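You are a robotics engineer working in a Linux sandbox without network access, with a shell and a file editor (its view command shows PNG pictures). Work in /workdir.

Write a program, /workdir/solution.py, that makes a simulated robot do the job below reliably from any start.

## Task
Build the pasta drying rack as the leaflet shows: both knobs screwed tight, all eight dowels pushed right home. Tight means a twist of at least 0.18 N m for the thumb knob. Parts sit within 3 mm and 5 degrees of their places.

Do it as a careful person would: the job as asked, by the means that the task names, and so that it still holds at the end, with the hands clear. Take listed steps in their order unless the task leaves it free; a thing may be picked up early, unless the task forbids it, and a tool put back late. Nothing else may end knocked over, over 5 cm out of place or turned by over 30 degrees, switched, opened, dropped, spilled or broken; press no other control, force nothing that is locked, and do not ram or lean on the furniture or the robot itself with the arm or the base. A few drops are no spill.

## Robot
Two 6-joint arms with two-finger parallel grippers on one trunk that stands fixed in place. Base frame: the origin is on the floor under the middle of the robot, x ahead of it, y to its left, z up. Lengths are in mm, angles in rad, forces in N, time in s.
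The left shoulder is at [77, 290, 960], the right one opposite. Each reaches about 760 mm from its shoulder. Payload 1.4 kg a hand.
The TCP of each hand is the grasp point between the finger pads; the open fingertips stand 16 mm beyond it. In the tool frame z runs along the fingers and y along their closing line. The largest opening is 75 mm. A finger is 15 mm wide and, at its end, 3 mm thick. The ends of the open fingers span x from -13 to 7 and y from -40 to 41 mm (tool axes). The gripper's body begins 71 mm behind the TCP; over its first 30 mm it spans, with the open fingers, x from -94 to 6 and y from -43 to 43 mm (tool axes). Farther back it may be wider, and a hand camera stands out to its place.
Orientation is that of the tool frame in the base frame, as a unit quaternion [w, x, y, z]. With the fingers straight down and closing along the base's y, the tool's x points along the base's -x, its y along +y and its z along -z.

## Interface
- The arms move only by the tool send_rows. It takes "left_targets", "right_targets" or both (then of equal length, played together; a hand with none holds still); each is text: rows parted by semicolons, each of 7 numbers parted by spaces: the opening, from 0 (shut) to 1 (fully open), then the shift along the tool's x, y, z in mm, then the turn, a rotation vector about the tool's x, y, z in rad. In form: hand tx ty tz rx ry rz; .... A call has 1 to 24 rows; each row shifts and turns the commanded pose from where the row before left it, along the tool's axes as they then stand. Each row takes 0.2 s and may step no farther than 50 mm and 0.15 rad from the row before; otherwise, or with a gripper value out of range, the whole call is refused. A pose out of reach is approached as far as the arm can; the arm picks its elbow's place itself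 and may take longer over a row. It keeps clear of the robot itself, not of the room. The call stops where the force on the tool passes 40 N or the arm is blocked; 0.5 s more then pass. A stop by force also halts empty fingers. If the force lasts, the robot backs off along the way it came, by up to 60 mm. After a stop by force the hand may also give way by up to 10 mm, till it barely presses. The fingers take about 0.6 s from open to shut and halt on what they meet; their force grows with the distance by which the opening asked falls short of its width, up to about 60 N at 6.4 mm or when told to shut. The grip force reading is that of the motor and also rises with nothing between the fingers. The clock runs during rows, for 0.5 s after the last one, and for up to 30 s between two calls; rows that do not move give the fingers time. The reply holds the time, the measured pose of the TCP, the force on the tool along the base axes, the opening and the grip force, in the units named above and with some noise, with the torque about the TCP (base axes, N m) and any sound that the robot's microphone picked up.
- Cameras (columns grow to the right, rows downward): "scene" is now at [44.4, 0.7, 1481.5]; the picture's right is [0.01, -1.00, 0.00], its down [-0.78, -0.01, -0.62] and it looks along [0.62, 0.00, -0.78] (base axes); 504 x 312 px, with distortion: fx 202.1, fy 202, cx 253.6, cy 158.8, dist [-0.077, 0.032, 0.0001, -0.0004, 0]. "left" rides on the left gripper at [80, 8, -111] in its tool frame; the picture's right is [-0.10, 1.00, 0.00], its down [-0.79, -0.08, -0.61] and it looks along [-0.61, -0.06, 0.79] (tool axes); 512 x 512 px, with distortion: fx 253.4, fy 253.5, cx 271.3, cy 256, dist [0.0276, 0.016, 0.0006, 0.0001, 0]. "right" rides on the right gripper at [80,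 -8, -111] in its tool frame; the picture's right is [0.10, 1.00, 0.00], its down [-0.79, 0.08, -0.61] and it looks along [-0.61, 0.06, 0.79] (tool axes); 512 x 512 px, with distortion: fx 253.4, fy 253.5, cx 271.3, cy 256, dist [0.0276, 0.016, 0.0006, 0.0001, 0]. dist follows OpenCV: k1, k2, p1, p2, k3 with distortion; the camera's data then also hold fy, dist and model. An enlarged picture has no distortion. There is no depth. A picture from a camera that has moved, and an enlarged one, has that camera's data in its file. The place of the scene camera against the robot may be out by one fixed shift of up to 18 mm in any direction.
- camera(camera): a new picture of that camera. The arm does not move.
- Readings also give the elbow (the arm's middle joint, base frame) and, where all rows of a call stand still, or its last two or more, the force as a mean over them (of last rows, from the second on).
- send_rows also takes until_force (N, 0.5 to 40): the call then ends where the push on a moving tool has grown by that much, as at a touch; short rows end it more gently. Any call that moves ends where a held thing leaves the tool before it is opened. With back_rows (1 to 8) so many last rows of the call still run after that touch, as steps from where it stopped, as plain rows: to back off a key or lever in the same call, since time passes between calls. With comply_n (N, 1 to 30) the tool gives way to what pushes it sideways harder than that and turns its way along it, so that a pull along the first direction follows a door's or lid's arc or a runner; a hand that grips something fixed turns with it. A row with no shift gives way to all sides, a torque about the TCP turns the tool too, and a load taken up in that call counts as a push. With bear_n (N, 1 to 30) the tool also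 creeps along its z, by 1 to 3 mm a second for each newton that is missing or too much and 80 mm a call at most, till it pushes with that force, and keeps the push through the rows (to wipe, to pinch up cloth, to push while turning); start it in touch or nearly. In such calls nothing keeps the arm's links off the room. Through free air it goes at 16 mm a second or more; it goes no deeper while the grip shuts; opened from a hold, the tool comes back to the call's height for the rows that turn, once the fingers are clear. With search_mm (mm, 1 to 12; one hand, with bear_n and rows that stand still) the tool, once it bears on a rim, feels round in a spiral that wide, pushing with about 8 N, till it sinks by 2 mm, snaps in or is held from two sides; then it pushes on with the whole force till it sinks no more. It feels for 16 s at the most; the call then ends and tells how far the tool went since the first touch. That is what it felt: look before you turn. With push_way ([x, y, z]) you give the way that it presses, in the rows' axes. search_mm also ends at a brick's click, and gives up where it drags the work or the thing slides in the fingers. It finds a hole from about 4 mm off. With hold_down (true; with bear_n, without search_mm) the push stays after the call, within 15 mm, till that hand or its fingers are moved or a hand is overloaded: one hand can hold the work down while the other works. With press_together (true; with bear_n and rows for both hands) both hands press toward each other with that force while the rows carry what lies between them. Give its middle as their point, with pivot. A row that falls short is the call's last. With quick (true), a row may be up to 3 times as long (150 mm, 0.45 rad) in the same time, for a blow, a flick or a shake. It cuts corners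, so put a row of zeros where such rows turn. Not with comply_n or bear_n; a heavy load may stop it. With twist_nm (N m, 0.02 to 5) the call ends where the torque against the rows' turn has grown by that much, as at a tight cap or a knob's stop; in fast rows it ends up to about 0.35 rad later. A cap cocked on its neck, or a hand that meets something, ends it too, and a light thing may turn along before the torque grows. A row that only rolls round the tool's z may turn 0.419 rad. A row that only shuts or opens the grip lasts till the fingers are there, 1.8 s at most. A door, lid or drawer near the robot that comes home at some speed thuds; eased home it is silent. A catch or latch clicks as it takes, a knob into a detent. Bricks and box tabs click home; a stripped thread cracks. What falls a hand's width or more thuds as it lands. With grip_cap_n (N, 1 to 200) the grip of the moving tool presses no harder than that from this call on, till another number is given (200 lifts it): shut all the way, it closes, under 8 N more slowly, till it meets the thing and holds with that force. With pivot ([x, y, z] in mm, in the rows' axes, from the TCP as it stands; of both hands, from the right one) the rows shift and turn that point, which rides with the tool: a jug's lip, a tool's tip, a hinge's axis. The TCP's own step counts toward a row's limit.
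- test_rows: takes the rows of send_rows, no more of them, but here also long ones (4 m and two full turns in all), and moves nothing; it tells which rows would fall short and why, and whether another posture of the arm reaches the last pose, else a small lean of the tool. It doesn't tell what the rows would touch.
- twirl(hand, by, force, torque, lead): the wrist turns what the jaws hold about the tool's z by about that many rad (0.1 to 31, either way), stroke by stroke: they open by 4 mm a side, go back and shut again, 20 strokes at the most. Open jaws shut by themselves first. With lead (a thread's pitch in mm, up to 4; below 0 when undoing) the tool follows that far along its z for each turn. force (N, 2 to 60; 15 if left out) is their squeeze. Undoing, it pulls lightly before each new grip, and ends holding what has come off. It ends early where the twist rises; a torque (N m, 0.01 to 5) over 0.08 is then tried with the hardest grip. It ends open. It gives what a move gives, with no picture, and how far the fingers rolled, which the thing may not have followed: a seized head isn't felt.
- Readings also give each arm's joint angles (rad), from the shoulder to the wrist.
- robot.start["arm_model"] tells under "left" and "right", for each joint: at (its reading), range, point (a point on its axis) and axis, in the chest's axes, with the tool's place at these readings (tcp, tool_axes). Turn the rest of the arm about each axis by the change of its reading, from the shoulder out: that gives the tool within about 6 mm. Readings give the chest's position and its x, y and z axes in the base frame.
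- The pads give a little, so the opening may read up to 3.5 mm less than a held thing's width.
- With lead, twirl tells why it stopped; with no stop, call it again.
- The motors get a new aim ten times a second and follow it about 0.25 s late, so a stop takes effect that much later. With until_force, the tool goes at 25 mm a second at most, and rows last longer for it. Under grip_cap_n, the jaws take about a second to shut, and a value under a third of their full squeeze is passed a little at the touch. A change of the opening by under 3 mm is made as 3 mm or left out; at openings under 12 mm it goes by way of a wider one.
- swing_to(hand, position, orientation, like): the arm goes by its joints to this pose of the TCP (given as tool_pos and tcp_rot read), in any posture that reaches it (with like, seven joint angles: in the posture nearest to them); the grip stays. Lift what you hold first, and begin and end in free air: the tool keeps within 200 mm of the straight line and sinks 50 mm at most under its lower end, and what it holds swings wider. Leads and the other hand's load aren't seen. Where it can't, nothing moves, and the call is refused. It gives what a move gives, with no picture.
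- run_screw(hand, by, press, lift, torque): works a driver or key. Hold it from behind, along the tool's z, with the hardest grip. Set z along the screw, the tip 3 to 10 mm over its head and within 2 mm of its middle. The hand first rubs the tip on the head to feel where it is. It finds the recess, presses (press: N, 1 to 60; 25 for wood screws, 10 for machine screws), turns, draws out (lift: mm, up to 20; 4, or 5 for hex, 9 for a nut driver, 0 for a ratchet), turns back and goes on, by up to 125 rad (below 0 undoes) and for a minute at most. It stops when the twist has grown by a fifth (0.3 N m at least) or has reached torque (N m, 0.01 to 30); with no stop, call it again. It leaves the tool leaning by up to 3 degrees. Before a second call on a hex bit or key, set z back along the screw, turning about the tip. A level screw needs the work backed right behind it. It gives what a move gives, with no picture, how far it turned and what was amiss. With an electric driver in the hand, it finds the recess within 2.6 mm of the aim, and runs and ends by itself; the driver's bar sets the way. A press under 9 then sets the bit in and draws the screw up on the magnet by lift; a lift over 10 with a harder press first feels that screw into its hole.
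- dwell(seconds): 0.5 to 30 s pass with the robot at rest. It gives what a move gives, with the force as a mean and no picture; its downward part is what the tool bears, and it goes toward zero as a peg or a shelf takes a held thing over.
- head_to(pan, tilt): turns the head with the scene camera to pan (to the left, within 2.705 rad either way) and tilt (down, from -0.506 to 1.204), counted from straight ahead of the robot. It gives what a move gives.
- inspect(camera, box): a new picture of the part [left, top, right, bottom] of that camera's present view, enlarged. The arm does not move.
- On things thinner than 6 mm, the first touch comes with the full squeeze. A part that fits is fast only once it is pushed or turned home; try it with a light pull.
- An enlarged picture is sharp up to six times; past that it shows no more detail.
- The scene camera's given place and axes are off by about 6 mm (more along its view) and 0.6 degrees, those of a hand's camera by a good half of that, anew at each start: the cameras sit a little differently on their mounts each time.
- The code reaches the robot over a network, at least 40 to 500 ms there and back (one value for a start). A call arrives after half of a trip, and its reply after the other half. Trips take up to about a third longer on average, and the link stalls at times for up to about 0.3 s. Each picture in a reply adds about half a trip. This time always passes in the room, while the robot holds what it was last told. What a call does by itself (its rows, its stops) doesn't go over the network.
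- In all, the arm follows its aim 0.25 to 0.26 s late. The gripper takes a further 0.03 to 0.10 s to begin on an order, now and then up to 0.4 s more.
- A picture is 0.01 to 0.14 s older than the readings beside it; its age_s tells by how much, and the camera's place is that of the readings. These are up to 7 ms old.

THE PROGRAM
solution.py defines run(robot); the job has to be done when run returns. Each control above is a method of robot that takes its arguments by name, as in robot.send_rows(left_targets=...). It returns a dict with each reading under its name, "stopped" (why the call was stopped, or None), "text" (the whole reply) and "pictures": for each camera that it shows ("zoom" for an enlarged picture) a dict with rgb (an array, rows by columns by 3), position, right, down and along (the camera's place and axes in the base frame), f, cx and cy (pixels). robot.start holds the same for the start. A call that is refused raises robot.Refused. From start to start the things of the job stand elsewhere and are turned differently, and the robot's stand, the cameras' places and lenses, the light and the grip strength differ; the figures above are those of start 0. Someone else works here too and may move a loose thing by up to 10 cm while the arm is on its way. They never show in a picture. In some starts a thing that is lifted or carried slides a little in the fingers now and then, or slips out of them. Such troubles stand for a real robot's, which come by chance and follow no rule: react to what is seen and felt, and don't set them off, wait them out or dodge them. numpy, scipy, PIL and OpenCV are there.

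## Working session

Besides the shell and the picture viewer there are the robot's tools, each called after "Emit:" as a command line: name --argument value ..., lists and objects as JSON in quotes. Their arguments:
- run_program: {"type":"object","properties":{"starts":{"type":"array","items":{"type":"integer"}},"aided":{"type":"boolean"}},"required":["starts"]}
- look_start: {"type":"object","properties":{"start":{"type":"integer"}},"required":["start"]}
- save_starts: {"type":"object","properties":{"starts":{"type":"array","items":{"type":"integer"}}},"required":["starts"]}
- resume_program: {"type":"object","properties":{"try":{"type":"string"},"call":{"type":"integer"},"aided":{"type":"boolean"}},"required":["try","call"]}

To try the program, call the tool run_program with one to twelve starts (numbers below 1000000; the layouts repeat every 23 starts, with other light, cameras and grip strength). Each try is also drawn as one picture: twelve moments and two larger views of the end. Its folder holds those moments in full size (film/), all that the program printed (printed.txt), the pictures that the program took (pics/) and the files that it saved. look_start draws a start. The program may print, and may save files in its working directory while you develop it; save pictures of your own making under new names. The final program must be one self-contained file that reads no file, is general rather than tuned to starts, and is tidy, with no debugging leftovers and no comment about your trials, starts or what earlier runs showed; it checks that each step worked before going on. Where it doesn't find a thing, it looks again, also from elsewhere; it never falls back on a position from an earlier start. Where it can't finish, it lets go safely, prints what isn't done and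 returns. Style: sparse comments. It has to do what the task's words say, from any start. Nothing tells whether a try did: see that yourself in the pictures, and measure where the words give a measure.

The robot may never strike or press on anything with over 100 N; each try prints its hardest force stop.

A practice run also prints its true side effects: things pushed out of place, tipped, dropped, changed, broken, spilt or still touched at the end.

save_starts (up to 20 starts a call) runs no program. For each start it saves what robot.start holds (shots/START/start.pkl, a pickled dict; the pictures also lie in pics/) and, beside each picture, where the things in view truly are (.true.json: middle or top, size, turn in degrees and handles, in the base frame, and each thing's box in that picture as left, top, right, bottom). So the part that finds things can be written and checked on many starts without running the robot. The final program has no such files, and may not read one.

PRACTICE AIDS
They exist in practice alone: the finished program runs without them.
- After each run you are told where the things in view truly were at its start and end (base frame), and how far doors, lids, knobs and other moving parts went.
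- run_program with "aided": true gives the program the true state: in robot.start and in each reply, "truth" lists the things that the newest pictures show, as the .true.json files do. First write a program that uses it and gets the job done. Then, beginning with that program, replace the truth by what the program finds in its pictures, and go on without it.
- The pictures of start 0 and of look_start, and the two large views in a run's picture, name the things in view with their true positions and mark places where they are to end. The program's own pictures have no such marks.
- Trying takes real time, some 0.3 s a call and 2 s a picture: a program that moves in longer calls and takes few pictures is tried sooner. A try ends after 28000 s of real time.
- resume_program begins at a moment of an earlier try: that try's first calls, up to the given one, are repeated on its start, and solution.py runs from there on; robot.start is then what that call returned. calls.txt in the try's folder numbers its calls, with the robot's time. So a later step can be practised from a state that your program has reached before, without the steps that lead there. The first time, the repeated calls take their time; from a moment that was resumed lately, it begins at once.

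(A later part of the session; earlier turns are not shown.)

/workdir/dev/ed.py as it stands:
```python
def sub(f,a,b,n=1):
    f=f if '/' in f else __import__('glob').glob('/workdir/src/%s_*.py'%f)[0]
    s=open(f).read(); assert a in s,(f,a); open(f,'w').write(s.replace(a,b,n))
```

```bash
cd /workdir; ls; wc -l src/*.py dev/*.py; cat /tmp/e.py; cat solution.py
```

```text
ck
dev
pics
runs
shots
solution.py
src
start0
tab.py
  134 src/a_geometry.py
  212 src/b_shapes.py
   98 src/c_picture.py
  297 src/d_model.py
  163 src/e_fit.py
   91 src/f_find.py
  215 src/g_motion.py
  101 src/h_scene.py
   35 src/i_hand.py
   67 src/j_feed.py
   86 src/k_build.py
   70 dev/cal0.py
   39 dev/cal1.py
   11 dev/cal2.py
   41 dev/cal3.py
   81 dev/dbg.py
    3 dev/ed.py
   51 dev/exp.py
   73 dev/fingers.py
   15 dev/fr1.py
   16 dev/fr2.py
   44 dev/kin.py
    8 dev/mont.py
   22 dev/plot.py
   20 dev/reach.py
   13 dev/rect.py
   10 dev/show.py
   61 dev/vis0.py
 2077 total
from ed import sub
sub('d','''        return found, [(X, box_planes((-15, -20, -140), (104, 20, -100)), 2)] + [
            (G[j] @ rest, planes, 3) for j, rest, planes in self.link_solids]''','''        camera = [(X @ shift(0, -4 * self.sign, 0), box_planes((-15, -8, -128), (75, 8, -108)), 0),
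                  (self.camera.pose(), box_planes((-14, -14, -27), (14, 14, 1)), 0)]
        return found, camera + [(G[j] @ rest, planes, 3) for j, rest, planes in self.link_solids]''')
sub('k','''        feed.enter(mouth, look, 3)
''','''        feed.enter(mouth, look, 3)
        feed.approach(1.0, 3.0, 0.0)
        for force in (3, 6):
            feed.move(feed.distance() - 2, force)
        feed.move(feed.distance() - 1)
        look()
        if feed.distance() > 2:
            raise Trouble("the beam is not down on the posts")
        self.release(arm, beam, self.foot, seat, spread((0.5, 1, 0.2), (0.3, 0.1, 0.4)), 70)
        look()

    def sweep(self, arm, X, axis, limit=62 * DEG):
        """How far the tool can swing each way from X about an upright axis."""
        angles = np.arange(-150, 151, 3) * DEG
        Q, margin = arm.ik(np.array([turn_about(axis, EZ * a) @ X for a in angles]))
        good = angles[margin > 0.12]
        return good.min(), good.max()

    def knob_grip(self, yaw, pitch):
        R = tool_axes(yaw, pitch)
        return pose(R, EZ * 2.0 - R @ (6, 0, 16))

    def start_knob(self, knob, post):
        arm, pitch = self.right, 50 * DEG
        d = knob.point() - arm.points[0]
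        grip = self.knob_grip(np.arctan2(d[1], d[0]) - heading(knob.pose()), pitch)
        self.pick(arm, knob, grip, 55, 31, [(0, 0, 2), (0, 0, 12)], 40)
        self.line(arm, shift(0, 0, 40) @ arm.pose(), 10)
        seat = lambda yaw: post.pose() @ flat((0, 0, POST_TOP + BEAM[2]), yaw)
        low, high = self.sweep(arm, self.hand_for(arm, knob, shift(0, 0, 25) @ seat(0)), post.point())
        print('sweep', low / DEG, high / DEG)
        feed = Feed(self, arm, knob, lambda: seat(high), (0, 0, 0), -EZ)
        self.travel(arm, feed.hand(26))
        top = post.point(0, 0, STUD_TOP)

        def look():
            knob.loosen(SLIDES, arm.pose())
            self.look([top + EZ * 35, top - EZ * 30], self.cameras(), 30, [knob, self.beam, post])
            print('   doubt', knob.doubt(post, (0, 0, 0)))

        self.vantage(self.left, top, -30, 12, 240)
        look()
        self.vantage(self.left, top, -90, 12, 240)
        look()
        feed.move(26)
        feed.approach(15, 2.0, 0.35)
        look()
        feed.approach(8.5, 1.2, 0.22)
        feed.approach(2, 1.5, 0, 7)
        look()
        self.feed, self.span = feed, (low, high)
import sys; sys.path.insert(0,'/workdir/dev')
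from dbg import *
def run(robot):
    tofile()
    j=load(Builder,robot,'posts7')
    j.posts.sort(key=lambda p:-p.point()[0])
    j.park(j.left); j.park(j.right)
    j.set_beam(); del j.feed
    truth(j,['post','foot','beam'])
    j.park(j.left)
    save(j,'beam7'); trace()
    k=max(j.knobs,key=lambda k:k.point()[0])
    j.start_knob(k,j.posts[0]); j.trim=j.feed.trim; j.out=j.feed.out; del j.feed
    truth(j,['knob'])
    save(j,'knob7')
```

```bash
cd /workdir; cat src/a_geometry.py src/b_shapes.py src/c_picture.py
```

```text
import cv2
import numpy as np
from scipy.sparse.csgraph import dijkstra
from scipy.spatial import ConvexHull
from scipy.spatial.distance import cdist
from scipy.spatial.transform import Rotation

EX, EY, EZ = np.eye(3)
DEG = np.pi / 180


def unit(v):
    v = np.asarray(v, float)
    return v / np.maximum(np.linalg.norm(v, axis=-1, keepdims=True), 1e-9)


def skew(v):
    return np.array([[0, -v[2], v[1]], [v[2], 0, -v[0]], [-v[1], v[0], 0]], float)


def rot(v):
    return cv2.Rodrigues(np.asarray(v, float).reshape(3, 1))[0]


def rotvec(R):
    w = np.array([R[2, 1] - R[1, 2], R[0, 2] - R[2, 0], R[1, 0] - R[0, 1]]) / 2
    s, c = np.linalg.norm(w), (np.trace(R) - 1) / 2
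    if s > 1e-6:
        return w * np.arctan2(s, c) / s
    return w if c > 0 else cv2.Rodrigues(R)[0].ravel()


def from_quaternion(q):
    q = unit(q)
    K = skew(q[1:])
    return np.eye(3) + 2 * q[0] * K + 2 * K @ K


def orthonormal(M):
    u, _, vt = np.linalg.svd(np.asarray(M, float))
    return u @ vt


def pose(R=None, p=(0, 0, 0)):
    X = np.eye(4)
    if R is not None:
        X[:3, :3] = R
    X[:3, 3] = p
    return X


def shift(*p):
    return pose(None, p[0] if len(p) == 1 else p)


def flat(p, yaw=0.0):
    return pose(rot(EZ * yaw), p)


def turn_about(point, w):
    R = rot(w)
    return pose(R, point - R @ point)


def inv(X):
    return pose(X[:3, :3].T, -X[:3, :3].T @ X[:3, 3])


def apply(X, P):
    return np.asarray(P, float) @ X[:3, :3].T + X[:3, 3]


def adjoint(X):
    """Maps a twist (shift, turn) in the axes of X to one about the origin of the outer frame."""
    A = np.zeros((6, 6))
    A[:3, :3] = A[3:, 3:] = X[:3, :3]
    A[:3, 3:] = skew(X[:3, 3]) @ X[:3, :3]
    return A


def gap(A, B):
    """Shift and turn that lead from pose A to pose B, in the outer axes."""
    return B[:3, 3] - A[:3, 3], rotvec(B[:3, :3] @ A[:3, :3].T)


def between(A, B, t):
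    d, w = gap(A, B)
    return pose(rot(w * t) @ A[:3, :3], A[:3, 3] + d * t)


def heading(X):
    return np.arctan2(X[1, 0], X[0, 0])


def wrap(angle, period):
    return (angle + period / 2) % period - period / 2


def lean(X):
    return np.arccos(np.clip(X[2, 2], -1, 1))


def tool_axes(yaw, pitch, roll=0.0):
    """Fingers along the heading yaw and pitch below level; at roll 0 they close level, camera beneath."""
    return rot(EZ * yaw) @ rot(EY * (pitch + np.pi / 2)) @ rot(EZ * roll)


def corners(lo, hi):
    return np.array([[x, y, z] for x in (lo[0], hi[0]) for y in (lo[1], hi[1]) for z in (lo[2], hi[2])], float)


def planes_of(points):
    return np.unique(ConvexHull(points).equations.round(5), axis=0)


def box_planes(lo, hi):
    return np.vstack([np.c_[np.eye(3), -np.asarray(hi, float)], np.c_[-np.eye(3), np.asarray(lo, float)]])


def behind(P, eye, planes, grow):
    """Which points the convex solid, grown by so much, hides from the eye."""
    at_p = P @ planes[:, :3].T + planes[:, 3] - grow
    rate = (planes[:, :3] @ eye + planes[:, 3] - grow) - at_p
    t = -at_p / np.where(np.abs(rate) < 1e-9, 1e-9, rate)
    enter = np.where(rate < 0, t, 0).max(1)
    leave = np.where(rate >= 0, t, 1).min(1)
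    return leave > np.maximum(enter, 0)


def box_distance(P, X, lo, hi):
    """Signed distance of points from a box that stands at pose X."""
    p = (P - X[:3, 3]) @ X[:3, :3]
    d = np.maximum(lo - p, p - hi)
    return np.linalg.norm(np.maximum(d, 0), axis=-1) + np.minimum(d.max(-1), 0)
from a_geometry import *

# Sizes of the kit in mm.
BOARD = np.array([320.0, 840.0, 12.0])
FOOT = np.array([250.0, 120.0, 20.0])
BEAM = np.array([240.0, 44.0, 30.0])
POST_SPAN = 100.0
SOCKET, BEVEL = 16.4, 1.0
TENON, POST_TOP, STUD_TOP = 18.0, 188.0, 224.0
HOLES = (63.0, 21.0, -21.0, -63.0)
DOWEL_R, DOWEL_HALF, DOWEL_REST = 6.0, 75.0, 14.0
KNOB_R, KNOB_H = 16.0, 17.0


class Edges:
    """Collects outline samples: place, direction, way into the surface, and the model's own doubt."""

    def __init__(self, eye, step):
        self.eye, self.step, self.rows = eye, step, []

    def add(self, P, along, inward, doubt):
        row = np.zeros((len(P), 10))
        row[:, :3], row[:, 3:6], row[:, 6:9], row[:, 9] = P, along, inward, doubt
        self.rows.append(row)

    def points(self, a, b):
        n = int(np.clip(np.linalg.norm(b - a) / self.step, 2, 400))
        return a + (b - a) * ((np.arange(n) + 0.5) / n)[:, None]

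    def line(self, a, b, inward, doubt=0.1):
        a, b = np.asarray(a, float), np.asarray(b, float)
        self.add(self.points(a, b), unit(b - a), inward, doubt)

    def box(self, lo, hi, round_r=0.0, keep=lambda axis, middle: True, doubt=0.1):
        ends, E = np.array([lo, hi], float), np.eye(3)
        for axis in range(3):
            i, j = (axis + 1) % 3, (axis + 2) % 3
            for si in (0, 1):
                for sj in (0, 1):
                    a, b = ends.copy()
                    a[i] = b[i] = ends[si, i]
                    a[j] = b[j] = ends[sj, j]
                    ni, nj = E[i] * (2 * si - 1), E[j] * (2 * sj - 1)
                    sight = self.eye - a
                    sees_i, sees_j = sight @ ni > 0, sight @ nj > 0
                    if not (sees_i or sees_j) or not keep(axis, (a + b) / 2):
                        continue
                    if sees_i and sees_j:
                        out, extra = unit(ni + nj), round_r * 0.4
                    else:
                        out, extra = unit(np.cross(E[axis], sight)), 0.0
                        out = out * np.sign(out @ (ni + nj))
                    inset = (out - ni - nj) * round_r
                    self.line(a + inset, b + inset, -out if sees_i != sees_j else nj - ni, doubt + extra)

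    def ring(self, centre, normal, radius, hole=False, doubt=0.1):
        """The rim of a round face, or of a hole in a face; from behind, a face shows only its near half."""
        centre, normal = np.asarray(centre, float), np.asarray(normal, float)
        facing = (self.eye - centre) @ normal > 0
        if hole and not facing:
            return
        u = unit(np.cross(normal, [0.3, 0.5, 0.8]))
        n = int(np.clip(2 * np.pi * radius / self.step, 8, 120))
        t = np.arange(n)[:, None] * 2 * np.pi / n
        out = u * np.cos(t) + np.cross(normal, u) * np.sin(t)
        if not facing:
            out = out[out @ unit(self.eye - centre) > 0.25]
        inward = out if hole else -out if facing else -normal
        self.add(centre + out * radius, np.cross(normal, out), inward, doubt)

    def rod(self, a, b, radius, doubt=0.1):
        a, b = np.asarray(a, float), np.asarray(b, float)
        axis = unit(b - a)
        sight = self.eye - a
        sight = sight - axis * (sight @ axis)
        c = min(radius / max(np.linalg.norm(sight), 1e-6), 1.0)
        for side in (-1, 1):
            out = unit(sight) * c + side * np.cross(axis, unit(sight)) * np.sqrt(1 - c * c)
            self.line(a + out * radius, b + out * radius, -out, doubt)


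class Shape:
    """Boxes serve for clearance, solids for hiding, outline() for fitting to pictures."""
    colour, boxes, solids, exposed, weight, middle = None, (), (), False, 0.0, (0, 0, 0)

    def __init__(self):
        self.boxes = [(np.array(lo, float), np.array(hi, float)) for lo, hi in self.boxes]
        self.solids = self.solids or [box_planes(lo, hi) for lo, hi in self.boxes]
        self.corners = np.vstack([corners(lo, hi) for lo, hi in self.boxes])

    def outline(self, e):
        pass

    def balls(self):
        found = []
        for lo, hi in self.boxes:
            cell = np.clip(np.min(hi - lo), 8, 16)
            count = np.ceil((hi - lo) / cell - 0.01).astype(int)
            size = (hi - lo) / count
            grid = np.stack(np.meshgrid(*map(np.arange, count), indexing="ij"), -1).reshape(-1, 3)
            found.append(np.c_[lo + (grid + 0.5) * size, np.full(len(grid), size.max() * 0.55)])
        return np.vstack(found)


def prism(axis, start, end, radius):
    t = np.arange(12) * np.pi / 6
    planes = np.zeros((14, 4))
    planes[:12, (axis + 1) % 3], planes[:12, (axis + 2) % 3], planes[:12, 3] = np.cos(t), np.sin(t), -radius * 0.96
    planes[12:, axis], planes[12:, 3] = (1, -1), (-end, start)
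    return planes


class Board(Shape):
    """Origin in the middle of its top; x points away from the robot."""
    colour = "blue"
    boxes = [(-BOARD * [0.5, 0.5, 1], BOARD * [0.5, 0.5, 0])]

    def outline(self, e):
        for s in (-1, 1):
            x, y = s * BOARD[0] / 2, s * BOARD[1] / 2
            e.line([x, 40 - BOARD[1] / 2, 0], [x, BOARD[1] / 2 - 40, 0], -s * EX, 0.8)
            e.line([40 - BOARD[0] / 2, y, 0], [BOARD[0] / 2 - 40, y, 0], -s * EY, 0.8)


class Foot(Shape):
    """Origin in its middle; x runs along it."""
    colour = "red"
    boxes = [(-FOOT / 2, FOOT / 2)]

    def outline(self, e):
        e.box(-FOOT / 2, FOOT / 2)
        if e.eye[2] > FOOT[2] / 2:
            for x in (-POST_SPAN, POST_SPAN):
                for out in (EX, -EX, EY, -EY):
                    middle = np.array([x, 0, FOOT[2] / 2]) + out * (SOCKET / 2 + BEVEL)
                    if (e.eye - middle) @ (EZ - out) > 0:
                        middle = middle - (out + EZ) * BEVEL
                    half = np.cross(EZ, out) * SOCKET * 0.42
                    e.line(middle - half, middle + half, out, 0.2)


class Beam(Shape):
    """Origin in its middle; x runs along it, z along the studs' holes."""
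    colour, weight = "red", 1.8
    boxes = [(-BEAM / 2, BEAM / 2)]

    def outline(self, e):
        e.box(-BEAM / 2, BEAM / 2)
        for s in (-1, 1):
            for x in HOLES:
                e.ring([x, s * BEAM[1] / 2, 0], s * EY, 7.0, hole=True, doubt=0.45)
            for x in (-POST_SPAN, POST_SPAN):
                e.ring([x, 0, s * BEAM[2] / 2], s * EZ, 3.3, hole=True)


class Post(Shape):
    """Origin at the tenon's end; z runs up to the stud."""
    colour, weight, middle = "wood", 0.7, (0, 0, 105)
    boxes = [((-8, -8, 0), (8, 8, TENON)), ((-12, -12, TENON), (12, 12, POST_TOP)),
             ((-3, -3, POST_TOP), (3, 3, STUD_TOP))]
    solids = [box_planes((-7.6, -7.6, 0.3), (7.6, 7.6, TENON)),
              box_planes((-11.4, -11.4, TENON + 0.6), (11.4, 11.4, POST_TOP - 0.6)), prism(2, POST_TOP, STUD_TOP - 1, 2.6)]

    def outline(self, e):
        e.box(*self.boxes[0], 0.8, lambda axis, middle: middle[2] < TENON - 1)
        e.box(*self.boxes[1], 1.5)
        e.rod(EZ * (POST_TOP + 2), EZ * (STUD_TOP - 1.5), 2.8, 0.25)


class Dowel(Shape):
    """Origin in its middle; x runs along it."""
    colour = "wood"
    boxes = [((-DOWEL_HALF, -DOWEL_R, -DOWEL_R), (DOWEL_HALF, DOWEL_R, DOWEL_R))]
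    solids = [prism(0, 0.6 - DOWEL_HALF, DOWEL_HALF - 0.6, DOWEL_R - 0.2)]

    def outline(self, e):
        e.rod(EX * (2 - DOWEL_HALF), EX * (DOWEL_HALF - 2), DOWEL_R)
        for s in (-1, 1):
            e.ring(s * EX * (DOWEL_HALF - 0.6), s * EX, DOWEL_R - 0.3, doubt=0.3)


class Knob(Shape):
    """Origin in the middle of its underside."""
    colour = "dark"
    boxes = [((-15, -15, 0), (15, 15, KNOB_H))]
    solids = [prism(2, 0.3, 13, 14.3), prism(2, 13, KNOB_H - 0.3, 11.4)]

    def outline(self, e):
        e.ring(EZ * KNOB_H, EZ, 11.6, doubt=0.3)
        e.ring(EZ * 13.5, EZ, 14.6, doubt=0.4)
        e.ring(EZ * 0, -EZ, 15.2, doubt=0.6)
        e.rod(EZ * 1, EZ * 12, 15.4, 0.6)


class Fingers(Shape):
    """The open fingers as their own camera sees them, in the tool frame."""
    colour, exposed = "dark", True
    boxes = [((-30, -40, -40), (6, 40, 16))]

    def outline(self, e):
        for s in (-1, 1):
            for a, b, inward in (((8.55, 39.3, 8.7), (8.55, 41.9, -6), -s * EY), ((8.55, 43.5, -15), (8.55, 53.85, -40), -s * EY),
                                 ((-10.4, 37.13, 7), (-32.9, 37.13, -26), EX)):
                e.line(np.multiply(a, (1, s, 1)), np.multiply(b, (1, s, 1)), inward, 0.05)


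class Holder(Shape):
    boxes = [((-16.5, -16.5, 0), (16.5, 16.5, 16))]


class Rest(Shape):
    boxes = [((-57, -22, 0), (-47, 22, 12)), ((47, -22, 0), (57, 22, 12))]
from b_shapes import *

BOARD_HUE = np.array([-0.19, 0.18])


def soft(x):
    return 1 / (1 + np.exp(-np.clip(x, -20, 20)))


def hues(rgb, cast=(0.0, 0.0)):
    log = np.log(rgb + 5)
    return log[..., 0] - log[..., 1] - cast[0], log[..., 2] - log[..., 1] - cast[1]


def likeness(rgb, colour, cast):
    """How well pixels suit a material, from 0 to 1."""
    u, v = hues(rgb, cast)
    if colour == "blue":
        return soft((v - u - 0.16) / 0.04)
    if colour == "red":
        return soft((u - 0.17) / 0.04) * soft((u + 0.9 * v - 0.03) / 0.03)
    if colour == "wood":
        return soft((u - v - 0.33) / 0.05) * soft((0.04 - u - 0.9 * v) / 0.03)
    if colour == "grey":
        return soft((0.2 - u + v) / 0.04) * soft((0.16 + u - v) / 0.04)
    return soft((105 - rgb.max(-1)) / 9) * soft((0.42 - u + v) / 0.05) * soft((0.36 + u - v) / 0.05)


def colour_cast(rgb):
    """The camera's cast, judged from the largest bluish patch, which is the board."""
    smooth = cv2.blur(rgb, (3, 3))
    u, v = hues(smooth)
    mask = (v - u > 0.09) & (smooth[..., 1] > 70) & (smooth.max(-1) < 250)
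    count, labels, stats, _ = cv2.connectedComponentsWithStats(mask.astype(np.uint8), connectivity=4)
    if count < 2 or stats[1:, 4].max() < 1500:
        return None
    mask = labels == 1 + stats[1:, 4].argmax()
    mask &= v - u >= np.median((v - u)[mask])
    return np.array([np.median(u[mask]), np.median(v[mask])]) - BOARD_HUE * 1.08


def camera_pose(picture):
    return pose(orthonormal(np.array([picture["right"], picture["down"], picture["along"]]).T), picture["position"])


class View:
    def __init__(self, picture, camera):
        self.rgb = np.ascontiguousarray(picture["rgb"], np.float32)
        self.size = np.array(self.rgb.shape[1::-1])
        self.f = np.array([picture["f"], picture.get("fy") or picture["f"]], float)
        self.c = np.array([picture["cx"], picture["cy"]], float)
        self.dist = np.zeros(5)
        if picture.get("dist") is not None:
            self.dist[:len(picture["dist"])] = picture["dist"][:5]
        self.camera = camera

    def project(self, P):
        """Pixels and depths of points."""
        p = apply(inv(self.camera.pose()), P)
        z = np.maximum(p[..., 2], 1e-3)
        x, y = np.clip(p[..., 0] / z, -50, 50), np.clip(p[..., 1] / z, -50, 50)
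        k1, k2, p1, p2, k3 = self.dist
        r = np.minimum(x * x + y * y, 3)
        g = 1 + r * (k1 + r * (k2 + r * k3))
        xy = np.stack([x * g + 2 * p1 * x * y + p2 * (r + 2 * x * x), y * g + p1 * (r + 2 * y * y) + 2 * p2 * x * y], -1)
        return xy * self.f + self.c, p[..., 2]

    def shows(self, P, border=4):
        uv, depth = self.project(P)
        return (depth > 20) & (uv > border).all(-1) & (uv < self.size - 1 - border).all(-1)

    def on_level(self, uv, z):
        K = np.array([[self.f[0], 0, self.c[0]], [0, self.f[1], self.c[1]], [0, 0, 1]])
        xy = cv2.undistortPoints(np.asarray(uv, float).reshape(-1, 1, 2), K, self.dist).reshape(-1, 2)
        C = self.camera.pose()
        rays = np.c_[xy, np.ones(len(xy))] @ C[:3, :3].T
        return C[:3, 3] + rays * ((z - C[2, 3]) / rays[:, 2])[:, None]

    def sample(self, uv):
        uv = np.clip(uv, -10, 5000).astype(np.float32)
        return cv2.remap(self.rgb, uv[..., 0], uv[..., 1], cv2.INTER_LINEAR, borderMode=cv2.BORDER_REPLICATE)

    def profiles(self, uv, normal, reach, colour):
        """Edge strength along each normal from -reach to reach: raw, and weighed by the colour on the inner side."""
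        steps = np.arange(-reach - 3, reach + 4.0)
        tangent = normal[:, ::-1] * [-1, 1]
        rgb = sum(self.sample((uv + k * tangent)[:, None] + steps[:, None] * normal[:, None]) for k in (-2, -1, 0, 1, 2)) / 5
        rise = np.linalg.norm(rgb[:, 4:-2] - rgb[:, 2:-4], axis=2) / 2
        strength = np.maximum(rise - 1.2, 0) / (rgb[:, 3:-3].mean(2) + 25)
        strength = strength / (strength + 0.045)
        inner = rgb[:, 1:-5] if colour != "dark" else rgb[:, :-6]
        suits = likeness(inner, colour, self.camera.cast)
        if colour != "blue":
            suits = np.maximum(suits, 0.6 * soft((45 - inner.max(-1)) / 6))
        if colour in ("red", "wood"):
            u, v = hues(inner, self.camera.cast)
            suits = np.maximum(suits, 0.5 * soft((u - v - 0.2) / 0.05))
        return rise, strength * (0.3 + 0.7 * suits)
```

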